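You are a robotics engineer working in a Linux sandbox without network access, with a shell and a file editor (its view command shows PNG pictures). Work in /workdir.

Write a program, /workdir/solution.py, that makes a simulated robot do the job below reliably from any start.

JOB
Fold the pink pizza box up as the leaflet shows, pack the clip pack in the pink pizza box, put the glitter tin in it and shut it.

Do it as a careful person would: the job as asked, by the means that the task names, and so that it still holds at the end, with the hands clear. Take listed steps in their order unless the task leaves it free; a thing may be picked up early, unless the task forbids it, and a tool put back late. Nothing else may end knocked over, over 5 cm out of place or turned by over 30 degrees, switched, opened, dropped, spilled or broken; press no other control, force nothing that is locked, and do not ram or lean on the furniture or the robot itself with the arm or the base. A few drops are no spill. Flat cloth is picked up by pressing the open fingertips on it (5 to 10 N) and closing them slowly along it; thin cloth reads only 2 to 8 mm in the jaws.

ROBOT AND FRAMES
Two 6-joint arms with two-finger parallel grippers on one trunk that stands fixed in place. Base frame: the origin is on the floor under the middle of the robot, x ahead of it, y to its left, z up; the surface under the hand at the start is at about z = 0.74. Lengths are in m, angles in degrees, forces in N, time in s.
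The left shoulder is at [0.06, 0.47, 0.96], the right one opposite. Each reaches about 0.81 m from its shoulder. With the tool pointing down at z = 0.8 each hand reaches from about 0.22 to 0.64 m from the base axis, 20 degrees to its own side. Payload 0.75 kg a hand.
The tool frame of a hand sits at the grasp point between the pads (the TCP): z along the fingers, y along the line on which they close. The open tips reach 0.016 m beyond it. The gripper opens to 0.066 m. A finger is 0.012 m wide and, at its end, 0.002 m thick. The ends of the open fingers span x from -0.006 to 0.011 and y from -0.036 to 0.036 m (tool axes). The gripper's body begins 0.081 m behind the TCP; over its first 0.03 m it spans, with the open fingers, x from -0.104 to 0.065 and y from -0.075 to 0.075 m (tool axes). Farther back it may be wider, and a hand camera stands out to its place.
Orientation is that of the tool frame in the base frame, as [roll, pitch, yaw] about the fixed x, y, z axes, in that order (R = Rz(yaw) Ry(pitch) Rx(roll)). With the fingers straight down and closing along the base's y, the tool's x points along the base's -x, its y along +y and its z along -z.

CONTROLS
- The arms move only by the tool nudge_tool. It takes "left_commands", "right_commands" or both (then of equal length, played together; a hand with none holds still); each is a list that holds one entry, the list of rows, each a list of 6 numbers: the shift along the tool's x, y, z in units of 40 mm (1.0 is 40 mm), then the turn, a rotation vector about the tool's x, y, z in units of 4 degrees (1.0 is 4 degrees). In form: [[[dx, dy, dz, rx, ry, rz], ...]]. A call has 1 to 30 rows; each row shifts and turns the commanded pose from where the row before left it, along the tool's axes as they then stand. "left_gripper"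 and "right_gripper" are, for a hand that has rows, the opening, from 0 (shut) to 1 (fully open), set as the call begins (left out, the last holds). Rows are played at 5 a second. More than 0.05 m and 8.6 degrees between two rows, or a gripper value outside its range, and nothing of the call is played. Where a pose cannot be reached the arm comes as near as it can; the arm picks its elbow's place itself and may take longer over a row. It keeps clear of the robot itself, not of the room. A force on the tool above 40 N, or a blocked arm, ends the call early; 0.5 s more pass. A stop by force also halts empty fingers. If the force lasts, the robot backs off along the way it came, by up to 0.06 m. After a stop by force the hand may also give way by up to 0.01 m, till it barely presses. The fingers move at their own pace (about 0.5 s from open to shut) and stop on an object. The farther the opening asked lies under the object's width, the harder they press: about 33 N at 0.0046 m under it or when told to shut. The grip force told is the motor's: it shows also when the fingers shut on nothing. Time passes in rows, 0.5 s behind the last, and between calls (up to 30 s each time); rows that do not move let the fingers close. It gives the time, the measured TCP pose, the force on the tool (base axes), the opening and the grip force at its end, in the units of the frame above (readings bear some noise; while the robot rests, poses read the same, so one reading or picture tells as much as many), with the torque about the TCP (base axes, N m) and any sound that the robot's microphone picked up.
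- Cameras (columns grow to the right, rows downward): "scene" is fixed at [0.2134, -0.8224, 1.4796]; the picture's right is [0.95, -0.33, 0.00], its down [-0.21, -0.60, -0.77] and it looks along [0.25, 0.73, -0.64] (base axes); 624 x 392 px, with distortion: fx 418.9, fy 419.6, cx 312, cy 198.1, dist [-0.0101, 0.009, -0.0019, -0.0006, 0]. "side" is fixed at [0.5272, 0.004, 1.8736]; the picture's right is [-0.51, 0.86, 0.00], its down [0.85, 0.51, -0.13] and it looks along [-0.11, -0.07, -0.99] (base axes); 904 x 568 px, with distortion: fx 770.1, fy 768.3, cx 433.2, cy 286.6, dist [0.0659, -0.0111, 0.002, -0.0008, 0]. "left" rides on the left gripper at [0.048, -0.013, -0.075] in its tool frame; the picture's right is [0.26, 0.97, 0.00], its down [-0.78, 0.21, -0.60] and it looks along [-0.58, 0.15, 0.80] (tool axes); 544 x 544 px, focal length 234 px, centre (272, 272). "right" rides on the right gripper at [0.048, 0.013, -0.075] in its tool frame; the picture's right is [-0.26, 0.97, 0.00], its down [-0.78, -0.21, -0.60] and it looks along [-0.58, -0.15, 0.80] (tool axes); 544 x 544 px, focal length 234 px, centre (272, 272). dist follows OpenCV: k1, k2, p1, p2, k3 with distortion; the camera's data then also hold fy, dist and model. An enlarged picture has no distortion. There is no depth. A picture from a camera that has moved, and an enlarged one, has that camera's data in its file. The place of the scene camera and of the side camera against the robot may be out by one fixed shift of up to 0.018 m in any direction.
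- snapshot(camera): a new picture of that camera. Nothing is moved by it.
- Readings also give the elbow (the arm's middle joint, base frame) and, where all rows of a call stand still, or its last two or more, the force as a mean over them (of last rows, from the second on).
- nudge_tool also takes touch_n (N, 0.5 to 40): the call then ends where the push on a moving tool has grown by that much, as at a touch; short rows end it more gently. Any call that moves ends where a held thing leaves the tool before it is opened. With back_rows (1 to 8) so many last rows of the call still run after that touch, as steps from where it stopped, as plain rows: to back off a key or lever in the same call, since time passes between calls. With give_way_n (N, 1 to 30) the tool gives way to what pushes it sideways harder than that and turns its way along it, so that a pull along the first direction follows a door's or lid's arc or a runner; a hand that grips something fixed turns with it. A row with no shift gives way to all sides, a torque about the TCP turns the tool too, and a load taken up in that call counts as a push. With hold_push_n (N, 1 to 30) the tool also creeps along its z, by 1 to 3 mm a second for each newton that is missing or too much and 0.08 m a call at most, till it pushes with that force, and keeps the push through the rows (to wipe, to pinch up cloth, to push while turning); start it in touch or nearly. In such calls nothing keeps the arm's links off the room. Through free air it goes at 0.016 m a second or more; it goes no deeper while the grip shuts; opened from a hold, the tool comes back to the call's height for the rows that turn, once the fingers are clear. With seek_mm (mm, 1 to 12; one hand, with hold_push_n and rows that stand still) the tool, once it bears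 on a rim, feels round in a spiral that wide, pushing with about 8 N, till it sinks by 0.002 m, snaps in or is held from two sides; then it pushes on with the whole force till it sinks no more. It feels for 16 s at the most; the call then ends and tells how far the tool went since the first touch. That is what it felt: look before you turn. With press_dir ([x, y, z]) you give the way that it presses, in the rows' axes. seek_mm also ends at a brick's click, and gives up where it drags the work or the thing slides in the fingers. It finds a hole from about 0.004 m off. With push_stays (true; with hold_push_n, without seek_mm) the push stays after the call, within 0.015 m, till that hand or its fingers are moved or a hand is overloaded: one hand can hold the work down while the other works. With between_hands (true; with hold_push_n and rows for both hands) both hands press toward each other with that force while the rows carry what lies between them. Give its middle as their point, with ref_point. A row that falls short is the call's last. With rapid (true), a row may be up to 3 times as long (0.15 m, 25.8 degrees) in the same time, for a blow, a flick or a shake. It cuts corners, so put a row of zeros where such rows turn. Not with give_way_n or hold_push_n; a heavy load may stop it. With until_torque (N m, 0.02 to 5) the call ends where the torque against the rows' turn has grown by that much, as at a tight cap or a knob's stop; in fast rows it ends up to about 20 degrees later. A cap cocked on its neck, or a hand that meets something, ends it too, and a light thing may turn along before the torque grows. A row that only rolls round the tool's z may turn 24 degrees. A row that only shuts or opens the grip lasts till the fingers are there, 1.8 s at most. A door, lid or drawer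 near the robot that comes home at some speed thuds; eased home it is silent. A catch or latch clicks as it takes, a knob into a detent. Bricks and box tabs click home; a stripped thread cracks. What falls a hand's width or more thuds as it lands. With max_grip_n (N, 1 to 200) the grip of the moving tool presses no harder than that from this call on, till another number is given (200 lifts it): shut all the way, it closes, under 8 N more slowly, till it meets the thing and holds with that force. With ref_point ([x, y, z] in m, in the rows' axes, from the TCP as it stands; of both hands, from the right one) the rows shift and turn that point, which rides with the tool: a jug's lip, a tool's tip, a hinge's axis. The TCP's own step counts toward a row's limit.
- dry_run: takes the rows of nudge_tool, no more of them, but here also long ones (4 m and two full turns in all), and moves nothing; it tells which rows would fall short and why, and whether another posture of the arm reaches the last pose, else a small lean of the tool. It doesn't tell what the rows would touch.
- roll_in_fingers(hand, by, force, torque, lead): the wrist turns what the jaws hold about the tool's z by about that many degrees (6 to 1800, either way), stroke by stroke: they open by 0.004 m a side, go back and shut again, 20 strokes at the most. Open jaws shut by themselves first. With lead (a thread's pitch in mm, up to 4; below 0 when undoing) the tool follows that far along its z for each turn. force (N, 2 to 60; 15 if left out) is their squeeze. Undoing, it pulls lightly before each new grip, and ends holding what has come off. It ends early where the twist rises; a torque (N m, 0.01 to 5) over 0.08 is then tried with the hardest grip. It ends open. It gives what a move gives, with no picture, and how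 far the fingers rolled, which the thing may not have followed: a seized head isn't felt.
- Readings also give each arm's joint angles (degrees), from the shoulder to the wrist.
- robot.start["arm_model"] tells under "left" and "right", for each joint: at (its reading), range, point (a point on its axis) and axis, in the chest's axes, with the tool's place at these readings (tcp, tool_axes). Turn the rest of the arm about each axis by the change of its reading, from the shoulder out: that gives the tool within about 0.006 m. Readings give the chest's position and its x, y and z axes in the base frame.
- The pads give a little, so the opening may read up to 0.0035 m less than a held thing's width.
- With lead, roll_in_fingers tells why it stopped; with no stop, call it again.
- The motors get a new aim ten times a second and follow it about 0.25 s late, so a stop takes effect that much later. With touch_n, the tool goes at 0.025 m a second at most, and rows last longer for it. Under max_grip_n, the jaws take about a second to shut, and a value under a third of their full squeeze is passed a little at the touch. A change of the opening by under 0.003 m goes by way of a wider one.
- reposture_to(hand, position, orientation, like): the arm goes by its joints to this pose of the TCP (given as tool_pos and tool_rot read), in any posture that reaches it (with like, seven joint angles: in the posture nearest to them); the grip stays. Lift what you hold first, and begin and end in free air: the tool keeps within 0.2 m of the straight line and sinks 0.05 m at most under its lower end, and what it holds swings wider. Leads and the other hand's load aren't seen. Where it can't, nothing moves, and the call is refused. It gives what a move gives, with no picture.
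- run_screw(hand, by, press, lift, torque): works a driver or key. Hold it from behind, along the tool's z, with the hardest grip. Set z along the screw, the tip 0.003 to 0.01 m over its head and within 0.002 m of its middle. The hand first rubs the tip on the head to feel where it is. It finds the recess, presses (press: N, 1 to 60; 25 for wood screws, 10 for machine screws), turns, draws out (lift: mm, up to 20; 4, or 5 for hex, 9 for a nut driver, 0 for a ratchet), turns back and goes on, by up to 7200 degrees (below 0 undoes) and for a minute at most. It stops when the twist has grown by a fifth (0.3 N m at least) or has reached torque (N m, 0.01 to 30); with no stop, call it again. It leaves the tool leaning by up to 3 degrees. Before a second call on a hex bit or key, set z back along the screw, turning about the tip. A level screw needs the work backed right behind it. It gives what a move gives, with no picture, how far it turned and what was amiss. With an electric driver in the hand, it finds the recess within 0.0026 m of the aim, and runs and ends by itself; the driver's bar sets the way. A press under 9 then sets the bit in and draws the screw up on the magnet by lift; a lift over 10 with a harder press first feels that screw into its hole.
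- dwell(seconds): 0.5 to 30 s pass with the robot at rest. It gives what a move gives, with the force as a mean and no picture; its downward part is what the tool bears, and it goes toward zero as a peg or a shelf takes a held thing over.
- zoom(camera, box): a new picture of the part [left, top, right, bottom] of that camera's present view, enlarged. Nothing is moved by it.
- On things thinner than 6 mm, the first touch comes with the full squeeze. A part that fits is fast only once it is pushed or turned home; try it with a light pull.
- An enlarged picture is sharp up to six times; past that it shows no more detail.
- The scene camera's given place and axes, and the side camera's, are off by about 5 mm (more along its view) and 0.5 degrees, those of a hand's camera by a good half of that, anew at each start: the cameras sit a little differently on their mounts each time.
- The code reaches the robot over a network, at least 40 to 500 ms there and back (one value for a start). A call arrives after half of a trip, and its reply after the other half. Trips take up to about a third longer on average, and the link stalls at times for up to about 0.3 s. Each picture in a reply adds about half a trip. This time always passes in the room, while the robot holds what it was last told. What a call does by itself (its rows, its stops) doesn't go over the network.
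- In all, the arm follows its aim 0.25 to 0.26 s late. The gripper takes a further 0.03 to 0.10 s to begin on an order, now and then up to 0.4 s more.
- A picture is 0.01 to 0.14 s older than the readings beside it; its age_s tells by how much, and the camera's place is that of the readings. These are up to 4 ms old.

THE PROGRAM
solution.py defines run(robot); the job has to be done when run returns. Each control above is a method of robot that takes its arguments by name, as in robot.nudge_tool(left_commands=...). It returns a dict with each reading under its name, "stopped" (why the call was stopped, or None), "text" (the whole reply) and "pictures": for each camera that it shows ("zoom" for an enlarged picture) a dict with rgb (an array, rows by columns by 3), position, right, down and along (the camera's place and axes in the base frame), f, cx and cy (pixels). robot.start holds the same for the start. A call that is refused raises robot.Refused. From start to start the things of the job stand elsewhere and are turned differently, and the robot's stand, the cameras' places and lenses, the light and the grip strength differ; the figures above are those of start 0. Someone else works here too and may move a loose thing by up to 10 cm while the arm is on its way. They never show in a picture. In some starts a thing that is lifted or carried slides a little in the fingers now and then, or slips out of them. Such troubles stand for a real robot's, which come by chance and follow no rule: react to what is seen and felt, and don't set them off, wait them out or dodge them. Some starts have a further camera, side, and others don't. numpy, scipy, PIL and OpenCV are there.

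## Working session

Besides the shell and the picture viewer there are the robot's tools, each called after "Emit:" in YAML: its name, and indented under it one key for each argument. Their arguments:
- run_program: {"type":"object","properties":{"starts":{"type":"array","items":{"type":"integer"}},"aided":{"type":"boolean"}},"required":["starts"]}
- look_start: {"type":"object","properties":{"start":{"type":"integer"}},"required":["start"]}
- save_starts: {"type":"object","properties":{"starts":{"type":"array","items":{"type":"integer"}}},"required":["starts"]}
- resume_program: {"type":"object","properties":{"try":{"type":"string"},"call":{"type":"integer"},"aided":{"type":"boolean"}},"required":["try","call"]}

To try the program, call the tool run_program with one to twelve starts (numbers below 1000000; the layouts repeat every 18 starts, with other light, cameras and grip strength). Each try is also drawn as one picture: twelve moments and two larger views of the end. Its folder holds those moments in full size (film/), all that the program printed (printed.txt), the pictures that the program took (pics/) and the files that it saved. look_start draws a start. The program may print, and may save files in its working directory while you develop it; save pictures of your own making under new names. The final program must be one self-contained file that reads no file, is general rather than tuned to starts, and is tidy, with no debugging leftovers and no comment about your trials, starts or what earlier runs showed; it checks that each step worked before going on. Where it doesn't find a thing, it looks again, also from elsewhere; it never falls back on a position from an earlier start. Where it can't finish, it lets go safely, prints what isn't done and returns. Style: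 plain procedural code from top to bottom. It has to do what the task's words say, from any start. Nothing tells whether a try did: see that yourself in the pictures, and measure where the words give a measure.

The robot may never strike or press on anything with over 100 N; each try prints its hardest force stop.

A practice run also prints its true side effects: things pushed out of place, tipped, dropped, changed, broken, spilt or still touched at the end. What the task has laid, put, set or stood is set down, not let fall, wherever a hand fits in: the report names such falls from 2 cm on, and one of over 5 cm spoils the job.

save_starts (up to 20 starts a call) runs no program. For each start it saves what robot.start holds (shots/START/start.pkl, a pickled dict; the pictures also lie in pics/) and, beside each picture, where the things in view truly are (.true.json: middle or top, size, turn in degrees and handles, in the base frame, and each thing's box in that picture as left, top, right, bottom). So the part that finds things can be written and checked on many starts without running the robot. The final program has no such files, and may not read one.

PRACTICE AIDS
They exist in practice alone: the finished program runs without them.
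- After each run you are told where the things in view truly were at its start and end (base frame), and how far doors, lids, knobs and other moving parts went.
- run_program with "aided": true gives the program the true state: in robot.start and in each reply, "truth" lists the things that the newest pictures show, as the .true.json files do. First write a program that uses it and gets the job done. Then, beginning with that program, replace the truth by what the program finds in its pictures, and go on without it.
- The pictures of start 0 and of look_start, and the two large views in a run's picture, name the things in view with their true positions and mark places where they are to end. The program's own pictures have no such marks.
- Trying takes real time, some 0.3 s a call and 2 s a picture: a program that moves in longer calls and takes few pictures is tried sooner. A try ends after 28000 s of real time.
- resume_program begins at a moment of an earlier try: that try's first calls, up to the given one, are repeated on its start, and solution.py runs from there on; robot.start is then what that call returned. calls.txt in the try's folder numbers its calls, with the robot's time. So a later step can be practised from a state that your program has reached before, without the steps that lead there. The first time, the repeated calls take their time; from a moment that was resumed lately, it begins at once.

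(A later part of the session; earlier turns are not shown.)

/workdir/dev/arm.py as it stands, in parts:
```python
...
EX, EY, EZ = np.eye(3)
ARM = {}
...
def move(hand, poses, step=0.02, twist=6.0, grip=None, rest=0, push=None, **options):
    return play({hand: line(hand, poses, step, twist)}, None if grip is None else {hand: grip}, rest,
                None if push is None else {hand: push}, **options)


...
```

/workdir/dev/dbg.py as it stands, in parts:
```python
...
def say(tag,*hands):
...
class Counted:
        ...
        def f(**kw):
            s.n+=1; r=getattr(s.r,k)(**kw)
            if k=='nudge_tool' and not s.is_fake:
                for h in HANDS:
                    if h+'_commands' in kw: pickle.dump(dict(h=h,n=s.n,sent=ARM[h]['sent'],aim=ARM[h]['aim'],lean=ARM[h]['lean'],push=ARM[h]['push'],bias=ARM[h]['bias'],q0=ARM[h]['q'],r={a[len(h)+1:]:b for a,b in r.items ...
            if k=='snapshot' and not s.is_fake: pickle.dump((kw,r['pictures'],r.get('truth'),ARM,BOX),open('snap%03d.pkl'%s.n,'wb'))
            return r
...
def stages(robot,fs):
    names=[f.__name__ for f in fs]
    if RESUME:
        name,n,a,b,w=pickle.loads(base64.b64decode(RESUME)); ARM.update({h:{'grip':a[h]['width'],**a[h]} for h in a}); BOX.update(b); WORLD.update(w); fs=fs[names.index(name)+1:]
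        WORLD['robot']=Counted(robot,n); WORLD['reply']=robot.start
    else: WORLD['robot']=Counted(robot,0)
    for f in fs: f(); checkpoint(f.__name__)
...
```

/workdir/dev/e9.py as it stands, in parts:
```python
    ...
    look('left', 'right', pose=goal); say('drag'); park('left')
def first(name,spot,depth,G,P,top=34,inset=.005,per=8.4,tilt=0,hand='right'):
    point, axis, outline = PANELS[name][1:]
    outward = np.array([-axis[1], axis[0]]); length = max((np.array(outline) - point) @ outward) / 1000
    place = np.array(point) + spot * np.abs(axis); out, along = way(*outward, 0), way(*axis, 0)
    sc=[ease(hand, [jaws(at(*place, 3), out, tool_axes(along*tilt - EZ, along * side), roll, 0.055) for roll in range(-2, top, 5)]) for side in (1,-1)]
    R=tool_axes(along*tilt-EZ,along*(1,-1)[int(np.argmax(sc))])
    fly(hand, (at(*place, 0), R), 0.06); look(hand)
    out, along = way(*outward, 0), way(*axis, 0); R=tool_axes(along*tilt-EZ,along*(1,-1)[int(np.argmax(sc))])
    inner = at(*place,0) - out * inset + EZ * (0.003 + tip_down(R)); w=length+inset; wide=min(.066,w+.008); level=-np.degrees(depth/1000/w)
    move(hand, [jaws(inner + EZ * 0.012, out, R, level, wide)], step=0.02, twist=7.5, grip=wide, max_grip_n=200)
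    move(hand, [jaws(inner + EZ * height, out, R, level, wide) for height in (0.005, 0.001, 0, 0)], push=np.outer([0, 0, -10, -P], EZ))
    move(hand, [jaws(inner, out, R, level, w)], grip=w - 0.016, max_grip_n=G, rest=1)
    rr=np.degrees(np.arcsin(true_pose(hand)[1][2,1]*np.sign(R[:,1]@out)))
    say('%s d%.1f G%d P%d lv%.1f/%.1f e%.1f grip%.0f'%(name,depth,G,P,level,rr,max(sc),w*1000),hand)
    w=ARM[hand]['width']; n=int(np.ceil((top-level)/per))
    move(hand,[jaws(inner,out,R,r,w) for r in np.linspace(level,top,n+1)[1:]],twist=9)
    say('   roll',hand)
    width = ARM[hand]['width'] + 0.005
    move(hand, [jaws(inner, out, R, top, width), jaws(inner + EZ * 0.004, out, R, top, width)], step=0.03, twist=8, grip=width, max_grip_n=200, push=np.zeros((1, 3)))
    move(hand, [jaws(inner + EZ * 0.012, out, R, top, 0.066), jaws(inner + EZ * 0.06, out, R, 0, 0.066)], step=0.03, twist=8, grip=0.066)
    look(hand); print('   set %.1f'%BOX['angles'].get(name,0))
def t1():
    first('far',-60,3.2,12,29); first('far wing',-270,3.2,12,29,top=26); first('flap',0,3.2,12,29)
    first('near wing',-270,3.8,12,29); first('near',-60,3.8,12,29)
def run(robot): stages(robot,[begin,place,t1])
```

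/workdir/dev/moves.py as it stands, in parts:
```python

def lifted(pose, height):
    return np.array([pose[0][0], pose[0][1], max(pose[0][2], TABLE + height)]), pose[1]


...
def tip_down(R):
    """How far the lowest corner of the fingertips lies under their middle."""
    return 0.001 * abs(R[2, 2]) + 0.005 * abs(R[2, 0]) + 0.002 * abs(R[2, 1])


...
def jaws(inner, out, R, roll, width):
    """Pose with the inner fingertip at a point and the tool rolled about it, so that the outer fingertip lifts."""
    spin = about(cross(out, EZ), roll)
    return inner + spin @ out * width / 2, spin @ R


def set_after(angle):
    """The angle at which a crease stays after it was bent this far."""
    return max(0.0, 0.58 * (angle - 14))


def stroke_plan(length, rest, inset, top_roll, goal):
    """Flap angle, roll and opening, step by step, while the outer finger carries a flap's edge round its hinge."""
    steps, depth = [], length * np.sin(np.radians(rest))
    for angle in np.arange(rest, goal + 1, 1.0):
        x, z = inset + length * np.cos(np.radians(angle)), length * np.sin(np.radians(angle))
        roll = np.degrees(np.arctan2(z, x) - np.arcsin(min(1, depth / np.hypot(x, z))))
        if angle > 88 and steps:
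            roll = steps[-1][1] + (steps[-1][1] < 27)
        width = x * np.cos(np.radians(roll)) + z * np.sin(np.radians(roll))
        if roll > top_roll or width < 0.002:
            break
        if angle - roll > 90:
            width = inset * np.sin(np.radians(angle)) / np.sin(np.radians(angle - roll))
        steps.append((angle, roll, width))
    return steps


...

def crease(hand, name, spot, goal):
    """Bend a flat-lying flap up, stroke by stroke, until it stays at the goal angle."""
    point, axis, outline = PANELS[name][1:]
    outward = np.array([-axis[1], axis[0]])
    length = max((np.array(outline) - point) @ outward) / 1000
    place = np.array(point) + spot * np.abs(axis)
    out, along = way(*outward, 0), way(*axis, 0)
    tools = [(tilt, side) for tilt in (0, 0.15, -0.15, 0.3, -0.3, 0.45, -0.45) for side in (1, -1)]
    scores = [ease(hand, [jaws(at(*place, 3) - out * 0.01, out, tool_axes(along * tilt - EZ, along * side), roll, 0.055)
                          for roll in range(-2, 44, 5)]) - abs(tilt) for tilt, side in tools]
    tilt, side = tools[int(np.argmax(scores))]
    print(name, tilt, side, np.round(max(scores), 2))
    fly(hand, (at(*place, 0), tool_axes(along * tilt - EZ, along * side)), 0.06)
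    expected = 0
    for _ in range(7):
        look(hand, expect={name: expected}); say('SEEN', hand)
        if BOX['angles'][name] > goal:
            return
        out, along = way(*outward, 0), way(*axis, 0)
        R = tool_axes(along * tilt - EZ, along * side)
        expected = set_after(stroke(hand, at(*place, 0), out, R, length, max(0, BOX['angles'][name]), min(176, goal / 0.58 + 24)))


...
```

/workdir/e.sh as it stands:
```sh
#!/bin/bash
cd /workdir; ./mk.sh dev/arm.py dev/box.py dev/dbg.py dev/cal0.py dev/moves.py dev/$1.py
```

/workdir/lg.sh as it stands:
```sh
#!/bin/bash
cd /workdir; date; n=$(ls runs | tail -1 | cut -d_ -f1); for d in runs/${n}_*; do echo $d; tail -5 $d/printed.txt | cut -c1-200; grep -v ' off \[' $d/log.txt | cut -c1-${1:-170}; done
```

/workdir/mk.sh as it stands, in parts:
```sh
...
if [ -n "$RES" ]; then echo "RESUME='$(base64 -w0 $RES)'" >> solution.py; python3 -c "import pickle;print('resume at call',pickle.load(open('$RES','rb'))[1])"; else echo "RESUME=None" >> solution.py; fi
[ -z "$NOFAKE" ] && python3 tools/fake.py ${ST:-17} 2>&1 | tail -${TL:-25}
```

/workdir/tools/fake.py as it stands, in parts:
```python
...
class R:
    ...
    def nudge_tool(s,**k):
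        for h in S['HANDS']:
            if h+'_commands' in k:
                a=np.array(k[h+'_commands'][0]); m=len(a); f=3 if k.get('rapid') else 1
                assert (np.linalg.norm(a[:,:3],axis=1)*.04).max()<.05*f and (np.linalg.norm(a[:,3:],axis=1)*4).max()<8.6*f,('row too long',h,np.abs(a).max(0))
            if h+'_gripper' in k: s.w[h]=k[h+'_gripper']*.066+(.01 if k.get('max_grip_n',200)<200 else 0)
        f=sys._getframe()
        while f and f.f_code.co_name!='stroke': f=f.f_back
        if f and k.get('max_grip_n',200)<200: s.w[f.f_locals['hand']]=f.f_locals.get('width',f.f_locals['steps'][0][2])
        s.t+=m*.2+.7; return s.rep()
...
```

Emit:
resume_program:
  try: "018_start17"
  call: 26
  aided: true

```text
start 17: the program ran to its end; ended at 105 s after 56 calls; force stops 2, the hardest at 40 N; side effects: none; picture: runs/023_start17/film.png
truly, at the start (base frame, m): pink pizza box middle [0.391, -0.077, 0.741], turned 179.0 degrees; clip pack middle [0.44, 0.299, 0.754], turned -63.0 degrees; pink pizza box inside top [0.391, -0.079, 0.743], turned 179.0 degrees; glitter tin middle [0.325, 0.251, 0.754], turned -77.0 degrees; pink pizza box right side middle [0.265, -0.076, 0.741], turned to 0.0 degrees (shut 90.0, open 0.0); pink pizza box front wall middle [0.392, 0.054, 0.741], turned to -0.0 degrees (shut 90.0, open 0.0); pink pizza box right front ear middle [0.266, 0.056, 0.741], turned to -0.0 degrees (shut 90.0, open 0.0); pink pizza box back wall middle [0.39, -0.208, 0.741], turned to -0.0 degrees (shut 90.0, open 0.0); pink pizza box wall top middle [0.392, 0.082, 0.741], turned to -0.0 degrees (shut 90.0, open 0.0); pink pizza box right back ear middle [0.264, -0.207, 0.741], turned to 0.0 degrees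 (shut 90.0, open 0.0); pink pizza box left side middle [0.517, -0.078, 0.741], turned to 0.0 degrees (shut 90.0, open 0.0); pink pizza box inner wall middle [0.392, 0.109, 0.741], turned to 0.0 degrees (shut 90.0, open 0.0); goods tray middle [0.39, 0.278, 0.745], turned -67.0 degrees; pink pizza box left front ear middle [0.518, 0.054, 0.741], turned to -0.0 degrees (shut 90.0, open 0.0); pink pizza box left back ear middle [0.516, -0.209, 0.741], turned to 0.0 degrees (shut 90.0, open 0.0); pink pizza box lid middle [0.389, -0.334, 0.741], turned to 0.0 degrees (shut 90.0, open 0.0)
truly, at the end (base frame, m): pink pizza box middle [0.416, -0.167, 0.741], turned -179.0 degrees; clip pack middle [0.44, 0.299, 0.754], turned -63.0 degrees; pink pizza box inside top [0.416, -0.168, 0.743], turned -179.0 degrees; glitter tin middle [0.325, 0.251, 0.754], turned -77.0 degrees; pink pizza box right side middle [0.289, -0.169, 0.742], turned to 0.1 degrees (shut 90.0, open 0.0); pink pizza box right back ear middle [0.292, -0.3, 0.742], turned to 0.2 degrees (shut 90.0, open 0.0); pink pizza box back wall middle [0.418, -0.298, 0.742], turned to 0.1 degrees (shut 90.0, open 0.0); goods tray middle [0.39, 0.278, 0.745], turned -67.0 degrees; pink pizza box right front ear middle [0.287, -0.037, 0.742], turned to 0.1 degrees (shut 90.0, open 0.0); pink pizza box right lid wing middle [0.305, -0.43, 0.742], turned to 0.2 degrees (shut 90.0, open 0.0); pink pizza box lid middle [0.421, -0.424, 0.742], turned to -0.1 degrees (shut 90.0, open 0.0); pink pizza box front wall middle [0.413, -0.035, 0.742], turned to 0.0 degrees (shut 90.0, open 0.0); pink pizza box wall top middle [0.412, -0.008, 0.742], turned to 0.3 degrees (shut 90.0, open 0.0); pink pizza box inner wall middle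 [0.412, 0.02, 0.742], turned to 0.0 degrees (shut 90.0, open 0.0); pink pizza box left side middle [0.541, -0.164, 0.748], turned to 14.1 degrees (shut 90.0, open 0.0); pink pizza box left back ear middle [0.544, -0.295, 0.748], turned to 0.2 degrees (shut 90.0, open 0.0)
truly, parts that move: pink pizza box right side turns from 90 (shut) to 0 (open) degrees: 0 at the start, 0 to 0.1 on the way, 0.1 at the end; pink pizza box front wall turns from 90 (shut) to 0 (open) degrees: -0 at the start, -0 to 0.2 on the way, 0 at the end; pink pizza box right front ear turns from 90 (shut) to 0 (open) degrees: -0 at the start, -0 to 0.1 on the way, 0.1 at the end; pink pizza box back wall turns from 90 (shut) to 0 (open) degrees: -0 at the start, -0.1 to 0.3 on the way, 0.1 at the end; pink pizza box wall top turns from 90 (shut) to 0 (open) degrees: -0 at the start, -0 to 0.3 on the way, 0.3 at the end; pink pizza box right back ear turns from 90 (shut) to 0 (open) degrees: 0 at the start, 0 to 0.2 on the way, 0.2 at the end; pink pizza box left side turns from 90 (shut) to 0 (open) degrees: 0 at the start, 0 to 37.2 on the way, 14.1 at the end; pink pizza box inner wall turns from 90 (shut) to 0 (open) degrees: 0 at the start, 0 to 0.1 on the way, 0 at the end
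```

```bash
cd /workdir; ./lg.sh 130
```

```text
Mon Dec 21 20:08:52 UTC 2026
runs/023_start17
drag    t48  B423,-175,-1 
CP place 37
far d3.2 G12 P29 lv-3.4/-2.8 e1.0 grip54 t56 r 128,-61,2 e5,-1,-1 F8,2,31 w52.1  B424,-175,-1 
   roll t59 r 122,-61,17 e4,-1,-1 F10,4,27 w46.7 far=37 B424,-175,-1 
   set 14.1
far wing d3.2 G12 P29 lv-3.9/-3.5 e0.9 grip46 t68 r 119,-270,2 e4,-0,-0 F4,0,28 w41.3 far=14 B415,-177,1 
   roll t69 r 116,-270,13 e5,0,-0 F14,2,24 w39.9 fw=31 B415,-177,1 
CUT stopped in row 1 (right hand): the force on the tool passed its limit at 40 N (the readings are from after the stop); the comm
   set 9.2
flap d3.2 G12 P29 lv-3.9/-3.4 e1.0 grip46 t78 r 2,-387,2 e2,-10,-0 F4,-5,25 w43.5 fw=9.2 B412,-179,0 
   roll t80 r -1,-377,13 e-1,-5,-3 F4,-4,21 w31.6  B410,-177,0 
   set 0.3
near wing d3.8 G12 P29 lv-4.7/-3.2 e1.0 grip46 t89 r -125,-271,1 e-10,-1,-1 F-5,-2,23 w45.7  B411,-169,0 
   roll t92 r -115,-271,13 e-4,-1,-4 F-4,0,20 w31.1  B411,-169,0 
   set 0.2
CUT stopped in row 2 (right hand): the force on the tool passed its limit at 40 N (the readings are from after the stop); the comm
near d3.8 G12 P29 lv-4.0/-3.6 e1.0 grip54 t100 r -131,-61,2 e0,0,0 F2,0,6 w57.7  B414,-167,1 
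   roll t102 r -120,-60,20 e-0,0,0 F-3,-2,6 w57.8  B416,-167,1 
   set 0.1
CP t1 82
```

```bash
cd /workdir; python3 - <<'E'
s=open('dev/e9.py').read()
s=s.replace("level=-np.degrees(depth/1000/w)","level=-np.degrees(depth/1000/wide)")
s=s.replace("    move(hand, [jaws(inner, out, R, level, w)], grip","    level=-np.degrees(depth/1000/w)\n    move(hand, [jaws(inner, out, R, level, w)], grip")
s=s.replace("'%s d%.1f G%d","'%s i%d per%d d%.1f G%d").replace("%(name,depth,","%(name,inset*1000,per,depth,")
a=s.index("def t1"); b=s.index("def run")
s=s[:a]+'''def t1():
    first('far',-60,2.1,12,26,inset=.005); first('far wing',-270,2.1,12,26,top=26,inset=.001); first('flap',0,2.1,12,26,inset=.001,per=4.5)
    first('near wing',-270,2.1,12,26,inset=-.002); first('near',-60,2.1,12,26,inset=.002)
'''+s[b:]
open('dev/e9.py','w').write(s)
E
RES=runs/023_start17/cp_place.pkl ./e.sh e9 | head -2
```

```text
resume at call 37
fake ok t=51 calls=35
```

Emit:
resume_program:
  try: "023_start17"
  call: 37
  aided: true

```text
start 17: the program ran to its end; ended at 104 s after 45 calls; force stops 1, the hardest at 42 N; side effects: none; picture: runs/024_start17/film.png
truly, at the start (base frame, m): pink pizza box middle [0.391, -0.077, 0.741], turned 179.0 degrees; clip pack middle [0.44, 0.299, 0.754], turned -63.0 degrees; pink pizza box inside top [0.391, -0.079, 0.743], turned 179.0 degrees; glitter tin middle [0.325, 0.251, 0.754], turned -77.0 degrees; pink pizza box right side middle [0.265, -0.076, 0.741], turned to 0.0 degrees (shut 90.0, open 0.0); pink pizza box front wall middle [0.392, 0.054, 0.741], turned to -0.0 degrees (shut 90.0, open 0.0); pink pizza box right front ear middle [0.266, 0.056, 0.741], turned to -0.0 degrees (shut 90.0, open 0.0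); pink pizza box back wall middle [0.39, -0.208, 0.741], turned to -0.0 degrees (shut 90.0, open 0.0); pink pizza box wall top middle [0.392, 0.082, 0.741], turned to -0.0 degrees (shut 90.0, open 0.0); pink pizza box right back ear middle [0.264, -0.207, 0.741], turned to 0.0 degrees (shut 90.0, open 0.0); pink pizza box left side middle [0.517, -0.078, 0.741], turned to 0.0 degrees (shut 90.0, open 0.0); pink pizza box inner wall middle [0.392, 0.109, 0.741], turned to 0.0 degrees (shut 90.0, open 0.0); goods tray middle [0.39, 0.278, 0.745], turned -67.0 degrees; pink pizza box left front ear middle [0.518, 0.054, 0.741], turned to -0.0 degrees (shut 90.0, open 0.0); pink pizza box left back ear middle [0.516, -0.209, 0.741], turned to 0.0 degrees (shut 90.0, open 0.0); pink pizza box lid middle [0.389, -0.334, 0.741], turned to 0.0 degrees (shut 90.0, open 0.0)
truly, at the end (base frame, m): pink pizza box middle [0.43, -0.171, 0.741], turned 178.0 degrees; clip pack middle [0.44, 0.299, 0.754], turned -63.0 degrees; pink pizza box inside top [0.43, -0.173, 0.743], turned 178.0 degrees; glitter tin middle [0.325, 0.251, 0.754], turned -77.0 degrees; pink pizza box right back ear middle [0.299, -0.297, 0.742], turned to 0.2 degrees (shut 90.0, open 0.0); pink pizza box right side middle [0.304, -0.166, 0.742], turned to 0.4 degrees (shut 90.0, open 0.0); pink pizza box back wall middle [0.425, -0.303, 0.742], turned to 0.4 degrees (shut 90.0, open 0.0); goods tray middle [0.39, 0.278, 0.745], turned -67.0 degrees; pink pizza box right lid wing middle [0.304, -0.427, 0.742], turned to 0.4 degrees (shut 90.0, open 0.0); pink pizza box right front ear middle [0.31, -0.034, 0.742], turned to 0.2 degrees (shut 90.0, open 0.0); pink pizza box lid middle [0.42, -0.429,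 0.742], turned to -0.5 degrees (shut 90.0, open 0.0); pink pizza box front wall middle [0.436, -0.04, 0.742], turned to 0.3 degrees (shut 90.0, open 0.0); pink pizza box wall top middle [0.437, -0.012, 0.742], turned to 0.3 degrees (shut 90.0, open 0.0); pink pizza box left back ear middle [0.551, -0.307, 0.746], turned to 0.2 degrees (shut 90.0, open 0.0); pink pizza box left side middle [0.556, -0.176, 0.746], turned to 10.4 degrees (shut 90.0, open 0.0); pink pizza box inner wall middle [0.438, 0.015, 0.742], turned to 0.0 degrees (shut 90.0, open 0.0)
truly, parts that move: pink pizza box right side turns from 90 (shut) to 0 (open) degrees: 0 at the start, 0 to 0.4 on the way, 0.4 at the end; pink pizza box front wall turns from 90 (shut) to 0 (open) degrees: -0 at the start, -0 to 0.3 on the way, 0.3 at the end; pink pizza box right front ear turns from 90 (shut) to 0 (open) degrees: -0 at the start, -0 to 0.2 on the way, 0.2 at the end; pink pizza box back wall turns from 90 (shut) to 0 (open) degrees: -0 at the start, -0.2 to 0.4 on the way, 0.4 at the end; pink pizza box wall top turns from 90 (shut) to 0 (open) degrees: -0 at the start, -0 to 0.4 on the way, 0.3 at the end; pink pizza box right back ear turns from 90 (shut) to 0 (open) degrees: 0 at the start, 0 to 0.2 on the way, 0.2 at the end; pink pizza box left side turns from 90 (shut) to 0 (open) degrees: 0 at the start, 0 to 10.4 on the way, 10.4 at the end; pink pizza box inner wall turns from 90 (shut) to 0 (open) degrees: 0 at the start, 0 to 0.1 on the way, 0 at the end
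```

```bash
cd /workdir; ./lg.sh 130
```

```text
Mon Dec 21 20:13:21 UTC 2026
runs/024_start17
far i5 per8 d2.1 G12 P26 lv-2.2/-2.4 e1.0 grip54 t56 r 124,-60,2 e0,-0,-1 F3,0,30 w53.8  B422,-175,-1 
   roll t58 r 115,-60,14 e-4,0,-5 F-4,-0,30 w40.1 far=10 B425,-175,-1 
   set 10.4
far wing i1 per8 d2.1 G12 P26 lv-2.8/-3.1 e0.9 grip42 t66 r 118,-270,2 e0,-0,-1 F3,0,28 w41.4  B420,-175,-1 
   roll t68 r 109,-270,9 e-5,-0,-4 F-5,-0,33 w24.9 fw=2.2 B420,-175,-1 
   set 2.2
flap i1 per4 d2.1 G12 P26 lv-2.8/-3.0 e1.0 grip42 t77 r 0,-379,2 e0,0,-1 F2,-1,28 w41.1  B419,-174,-2 
   roll t80 r 1,-376,15 e1,-1,-0 F1,-1,25 w37.9 flap=37 B419,-174,-2 
CUT stopped in row 2 (right hand): the force on the tool passed its limit at 42 N (the readings are from after the stop); the comm
   set 12.4
near wing i-2 per8 d2.1 G12 P26 lv-3.0/-3.0 e1.0 grip40 t89 r -121,-271,2 e-2,-1,-1 F0,0,21 w35.5 flap=12 B419,-174,-2 
   roll t91 r -113,-271,10 e1,-1,-4 F1,-0,17 w21.6  B418,-174,-2 
   set 0.4
near i2 per8 d2.1 G12 P26 lv-2.4/-2.3 e1.0 grip51 t100 r -126,-62,2 e-1,-2,-1 F-2,-2,22 w49.1  B421,-172,-1 
   roll t101 r -118,-62,13 e2,-2,-5 F1,0,20 w33.5  B418,-173,-1 
   set 0.4
CP t1 82
```

```bash
cd /workdir; python3 - <<'E'
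s=open('dev/e9.py').read()
s=s.replace("tilt=0,hand='right')","tilt=0,hand='right',dip=3.8)")
s=s.replace("    move(hand,[jaws(inner,out,R,r,w) for r in np.linspace(level,top,n+1)[1:]],twist=9)",
"    d=-np.degrees(dip/1000/w); move(hand,[jaws(inner,out,R,r,w-.002) for r in np.r_[d,np.linspace(d,top,n+1)]],twist=9)")
s=s.replace("n=int(np.ceil((top-level)/per))","n=int(np.ceil((top+5)/per))")
a=s.index("def t1"); b=s.index("def run")
s=s[:a]+'''def t1():
    for name,spot,top,tilt in (('near wing',-270,34,0),('near',-60,34,0),('flap',0,34,0),('far wing',-270,34,.15),('far',-60,34,0)):
        first(name,spot,1.7,12,25,top=top,inset=.007,per=6.6,tilt=tilt)
'''+s[b:]
open('dev/e9.py','w').write(s)
E
RES=runs/023_start17/cp_place.pkl ./e.sh e9 | head -2
```

```text
resume at call 37
fake ok t=54 calls=35
```

Emit:
resume_program:
  try: "023_start17"
  call: 37
  aided: true

```text
start 17: the program ran to its end; ended at 107 s after 45 calls; force stops 2, the hardest at 46 N; side effects: none; picture: runs/025_start17/film.png
truly, at the start (base frame, m): pink pizza box middle [0.391, -0.077, 0.741], turned 179.0 degrees; clip pack middle [0.44, 0.299, 0.754], turned -63.0 degrees; pink pizza box inside top [0.391, -0.079, 0.743], turned 179.0 degrees; glitter tin middle [0.325, 0.251, 0.754], turned -77.0 degrees; pink pizza box right side middle [0.265, -0.076, 0.741], turned to 0.0 degrees (shut 90.0, open 0.0); pink pizza box front wall middle [0.392, 0.054, 0.741], turned to -0.0 degrees (shut 90.0, open 0.0); pink pizza box right front ear middle [0.266, 0.056, 0.741], turned to -0.0 degrees (shut 90.0, open 0.0); pink pizza box back wall middle [0.39, -0.208, 0.741], turned to -0.0 degrees (shut 90.0, open 0.0); pink pizza box wall top middle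 [0.392, 0.082, 0.741], turned to -0.0 degrees (shut 90.0, open 0.0); pink pizza box right back ear middle [0.264, -0.207, 0.741], turned to 0.0 degrees (shut 90.0, open 0.0); pink pizza box left side middle [0.517, -0.078, 0.741], turned to 0.0 degrees (shut 90.0, open 0.0); pink pizza box inner wall middle [0.392, 0.109, 0.741], turned to 0.0 degrees (shut 90.0, open 0.0); goods tray middle [0.39, 0.278, 0.745], turned -67.0 degrees; pink pizza box left front ear middle [0.518, 0.054, 0.741], turned to -0.0 degrees (shut 90.0, open 0.0); pink pizza box left back ear middle [0.516, -0.209, 0.741], turned to 0.0 degrees (shut 90.0, open 0.0); pink pizza box lid middle [0.389, -0.334, 0.741], turned to 0.0 degrees (shut 90.0, open 0.0)
truly, at the end (base frame, m): pink pizza box middle [0.42, -0.169, 0.741], turned 178.0 degrees; clip pack middle [0.44, 0.299, 0.754], turned -63.0 degrees; pink pizza box inside top [0.42, -0.171, 0.743], turned 178.0 degrees; pink pizza box left side middle [0.546, -0.175, 0.745], turned to 8.7 degrees (shut 90.0, open 0.0); pink pizza box left back ear middle [0.54, -0.305, 0.745], turned to 0.2 degrees (shut 90.0, open 0.0); pink pizza box back wall middle [0.414, -0.3, 0.742], turned to 0.1 degrees (shut 90.0, open 0.0); pink pizza box left front ear middle [0.551, -0.042, 0.745], turned to 0.1 degrees (shut 90.0, open 0.0); goods tray middle [0.39, 0.278, 0.745], turned -67.0 degrees; pink pizza box left lid wing middle [0.525, -0.435, 0.745], turned to 10.6 degrees (shut 90.0, open 0.0); pink pizza box front wall middle [0.425, -0.038, 0.742], turned to 0.1 degrees (shut 90.0, open 0.0); box leaflet middle [0.711, -0.04, 0.873], turned -79.0 degrees; pink pizza box lid middle [0.409, -0.426, 0.742], turned to -0.1 degrees (shut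 90.0, open 0.0); pink pizza box wall top middle [0.427, -0.01, 0.742], turned to 0.3 degrees (shut 90.0, open 0.0); pink pizza box right side middle [0.295, -0.164, 0.747], turned to 13.9 degrees (shut 90.0, open 0.0); pink pizza box right back ear middle [0.289, -0.295, 0.748], turned to 0.3 degrees (shut 90.0, open 0.0); pink pizza box inner wall middle [0.428, 0.017, 0.742], turned to 0.1 degrees (shut 90.0, open 0.0)
truly, parts that move: pink pizza box right side turns from 90 (shut) to 0 (open) degrees: 0 at the start, 0 to 39.3 on the way, 13.9 at the end; pink pizza box front wall turns from 90 (shut) to 0 (open) degrees: -0 at the start, -0 to 0.1 on the way, 0.1 at the end; pink pizza box right front ear turns from 90 (shut) to 0 (open) degrees: -0 at the start, -0 to 0.1 on the way, 0.1 at the end; pink pizza box back wall turns from 90 (shut) to 0 (open) degrees: -0 at the start, -0.2 to 0.2 on the way, 0.1 at the end; pink pizza box wall top turns from 90 (shut) to 0 (open) degrees: -0 at the start, -0 to 0.4 on the way, 0.3 at the end; pink pizza box right back ear turns from 90 (shut) to 0 (open) degrees: 0 at the start, 0 to 0.3 on the way, 0.3 at the end; pink pizza box left side turns from 90 (shut) to 0 (open) degrees: 0 at the start, 0 to 8.7 on the way, 8.7 at the end; pink pizza box inner wall turns from 90 (shut) to 0 (open) degrees: 0 at the start, 0 to 0.1 on the way, 0.1 at the end
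```

```bash
cd /workdir; ./lg.sh 130
```

```text
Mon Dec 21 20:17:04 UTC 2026
runs/025_start17
near wing i7 per6 d1.7 G12 P25 lv-2.0/-1.8 e1.0 grip48 t57 r -116,-270,2 e-2,-0,-1 F-0,-1,19 w44.8  B422,-175,-1 
   roll t59 r -112,-270,16 e-4,-0,-0 F-7,-1,27 w40.7 nw=41 B422,-175,-1 
CUT stopped in row 2 (right hand): the force on the tool passed its limit at 45 N (the readings are from after the stop); the comm
   set 15.1
near i7 per6 d1.7 G12 P25 lv-1.7/-1.6 e1.0 grip56 t68 r -123,-62,2 e-1,-2,-1 F0,-0,20 w54.2 nw=15 B424,-175,-1 
   roll t70 r -119,-61,17 e-3,-1,-1 F-5,-3,29 w48.9 near=39 B424,-175,-1 
CUT stopped in row 2 (right hand): the force on the tool passed its limit at 46 N (the readings are from after the stop); the comm
   set 13.9
flap i7 per6 d1.7 G12 P25 lv-2.0/-2.2 e1.0 grip48 t79 r 1,-376,2 e1,0,-1 F3,-1,28 w47.1  B427,-174,-1 
   roll t82 r 1,-375,15 e1,-4,-1 F5,-5,20 w38.3 flap=37 B427,-174,-1 
   set 13.1
far wing i7 per6 d1.7 G12 P25 lv-2.0/-2.1 e0.8 grip48 t91 r 114,-271,3 e-0,-1,-1 F3,-0,26 w48.4 flap=13 B427,-170,-1 
   roll t93 r 106,-270,12 e-3,-0,-5 F-3,-0,25 w30.6 fw=11 B427,-170,-1 
   set 10.6
far i7 per6 d1.7 G12 P25 lv-1.7/-2.0 e1.0 grip56 t102 r 122,-61,2 e-1,-1,-1 F1,0,23 w57.0 near=14 B425,-169,-2 
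   roll t104 r 115,-61,15 e-2,-1,-5 F-1,-0,27 w40.4 far=8.7 B427,-169,-3 
   set 8.7
CP t1 82
```

```bash
cd /workdir
python3 - <<'E'
s=open('dev/moves.py').read()
a=s.index('def stroke_plan('); b=s.index('def crease(')
s=s[:a]+'''def stroke_plan(length, rest, inset, goal):
    """Flap angle, roll and opening, degree by degree, while the outer finger carries a flap's edge round its hinge."""
    steps, depth = [], length * np.sin(np.radians(rest))
    for angle in np.arange(rest, goal + 1):
        x, z = inset + length * np.cos(np.radians(angle)), length * np.sin(np.radians(angle))
        roll = np.degrees(np.arctan2(z, x) - np.arcsin(min(1, depth / np.hypot(x, z))))
        roll = min(TOP_ROLL, max(roll, TOP_ROLL * (angle - rest) / max(100 - rest, 35), steps[-1][1] if steps else 0))
        width = x * np.cos(np.radians(roll)) + z * np.sin(np.radians(roll))
        if width < 0.002:
            break
        if angle - roll > 90:
            width = inset * np.sin(np.radians(angle)) / np.sin(np.radians(angle - roll))
        steps.append((angle, roll, width))
        if roll == TOP_ROLL and angle < 84:
            break
    return np.array(steps)


def stroke(hand, hinge, out, R, length, rest, goal):
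    """One stroke, with the inner fingertip standing on the card while the outer one carries the flap's edge."""
    inset = 0.007 if rest < 5 else min(0.058 - length * np.cos(np.radians(rest)), length + 0.002)
    inner = hinge - out * inset + EZ * (0.003 + tip_down(R))
    steps = stroke_plan(length, rest, inset, min(goal, 38) if rest < 2 else goal)
    wide = min(0.066, steps[0, 2] + 0.009)
    level, dip = -np.degrees(np.array([0.0016, 0.0043]) / steps[0, 2])
    move(hand, [jaws(inner + EZ * 0.012, out, R, level, wide)], step=0.02, twist=7.5, grip=wide, max_grip_n=200)
    poses = [jaws(inner + EZ * height, out, R, level, wide) for height in (0.005, 0.001, 0, 0)]
    if not (move(hand, poses, push=np.outer([0, 0, -10, -25], EZ))
            and move(hand, [jaws(inner, out, R, level, steps[0, 2])], grip=steps[0, 2] - 0.016, max_grip_n=12, rest=1)):
        return rest
    say('grip%.0f' % (steps[0, 2] * 1000), hand)
    shift, done = ARM[hand]['width'] - steps[0, 2] - 0.002, 0
    upright = int(np.argmax(steps[:, 1] > steps[-1, 1] - 0.1))
    ends = [upright] + [int(k) for k in np.linspace(upright, len(steps) - 1, 1 + int(np.ceil((len(steps) - upright - 4) / 28)))[1:]]
    for end in ends:
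        if shift < -0.011:
            break
        rows = np.linspace(done, end, 3 if done else 7).astype(int)[1:]
        poses = [jaws(inner, out, R, steps[k, 1], steps[k, 2] + shift) for k in rows]
        if rest < 5:
            poses = [jaws(inner, out, R, dip, steps[0, 2] + shift)] * 2 + poses
        done = end
        if not move(hand, poses, twist=8.4, grip=min(ARM[hand]['grip'], steps[end, 2] + shift - 0.006), max_grip_n=12 if rest < 5 else 15):
            break
        say('a%.0f r%.0f w%.0f' % (*steps[end, :2], steps[end, 2] * 1000), hand)
        if ARM[hand]['width'] > steps[end, 2] + shift + 0.005:
            break
    roll = steps[done, 1]
    move(hand, [jaws(inner, out, R, roll, ARM[hand]['width'])], push=[0, 0, -7], max_grip_n=6)
    say('ease', hand)
    move(hand, [jaws(inner, out, R, roll - 8, 0.066), jaws(inner, out, R, roll - 16, 0.066)], step=0.04, twist=8.4, grip=0.066)
    say('open', hand)
    move(hand, [jaws(inner + EZ * 0.008, out, R, roll - 24, 0.066), jaws(inner + EZ * 0.05, out, R, 0, 0.066)],
         step=0.03, twist=8.4, push=np.zeros((1, 3)), max_grip_n=200)
    return steps[done, 0]


'''+s[b:]
s=s.replace("def lifted(pose","TOP_ROLL = 40.0\n\n\ndef lifted(pose",1)
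s=s.replace("for _ in range(7):\n        look","for _ in range(8):\n        look")
s=s.replace("expected = set_after(stroke(","expected = max(expected, set_after(stroke(").replace("goal / 0.58 + 24)))","goal / 0.58 + 26))))")
open('dev/moves.py','w').write(s)
s=open('tools/fake.py').read()
s=s.replace("f.f_locals.get('width',f.f_locals['steps'][0][2])","f.f_locals['steps'][f.f_locals.get('done',0)][2]")
open('tools/fake.py','w').write(s)
E
cat > dev/e8.py <<'E'
def place(): pass
def far_side(): crease('right','far',-60,69)
def near_side(): crease('right','near',-60,69)
def near_wing(): crease('right','near wing',-270,87)
def run(robot): stages(robot,[begin,place,far_side,near_side,near_wing])
E
RES=runs/023_start17/cp_place.pkl ./e.sh e8 | grep -v leaflet; cut -c1-12 /tmp/fake/log.txt | grep -v -e ^ease -e ^open -e ^grip -e ^SEEN | tr '\n' '|'
```

```text
resume at call 37
fake ok t=127 calls=98
  stroke:600>crease>far_side right table 26
  stroke:606>crease>far_side right table 26
  stroke:600>crease>near_side right table 26
  stroke:606>crease>near_side right table 26
  stroke:600>crease>near_wing right table 23
  stroke:606>crease>near_wing right table 24
far 0 1 1.0|a38 r33 w55 |a62 r40 w53 |a82 r40 w48 |a100 r40 w40|a122 r40 w22|a145 r40 w12|CP far_side |near 0 1 1.0|a38 r33 w55 |a62 r40 w53 |a82 r40 w48 |a100 r40 w40|a122 r40 w22|a145 r40 w12|CP near_side|near wing 0 |a38 r33 w47 |a71 r40 w49 |a100 r40 w39|a126 r40 w21|a152 r40 w12|a115 r40 w44|a135 r40 w31|a155 r40 w20|a176 r40 w4 |CP near_wing|
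```

```bash
cd /workdir && wc -l dev/*.py tools/*.py
```

```text
  274 dev/arm.py
   71 dev/box.py
   68 dev/cal0.py
   71 dev/dbg.py
   19 dev/e1.py
   31 dev/e2.py
   22 dev/e3.py
   30 dev/e4.py
   39 dev/e5.py
   20 dev/e6.py
    8 dev/e7.py
    5 dev/e8.py
   30 dev/e9.py
   36 dev/job.py
   43 dev/lib0.py
   34 dev/model0.py
  199 dev/moves.py
   52 tools/calib.py
   24 tools/calib2.py
   64 tools/fake.py
   14 tools/fing.py
   25 tools/fitk.py
   21 tools/geo.py
    9 tools/m.py
   21 tools/maps.py
   15 tools/mont.py
   10 tools/ov.py
   28 tools/rect.py
   24 tools/servo.py
   10 tools/servo2.py
   23 tools/servo3.py
 1340 total
```

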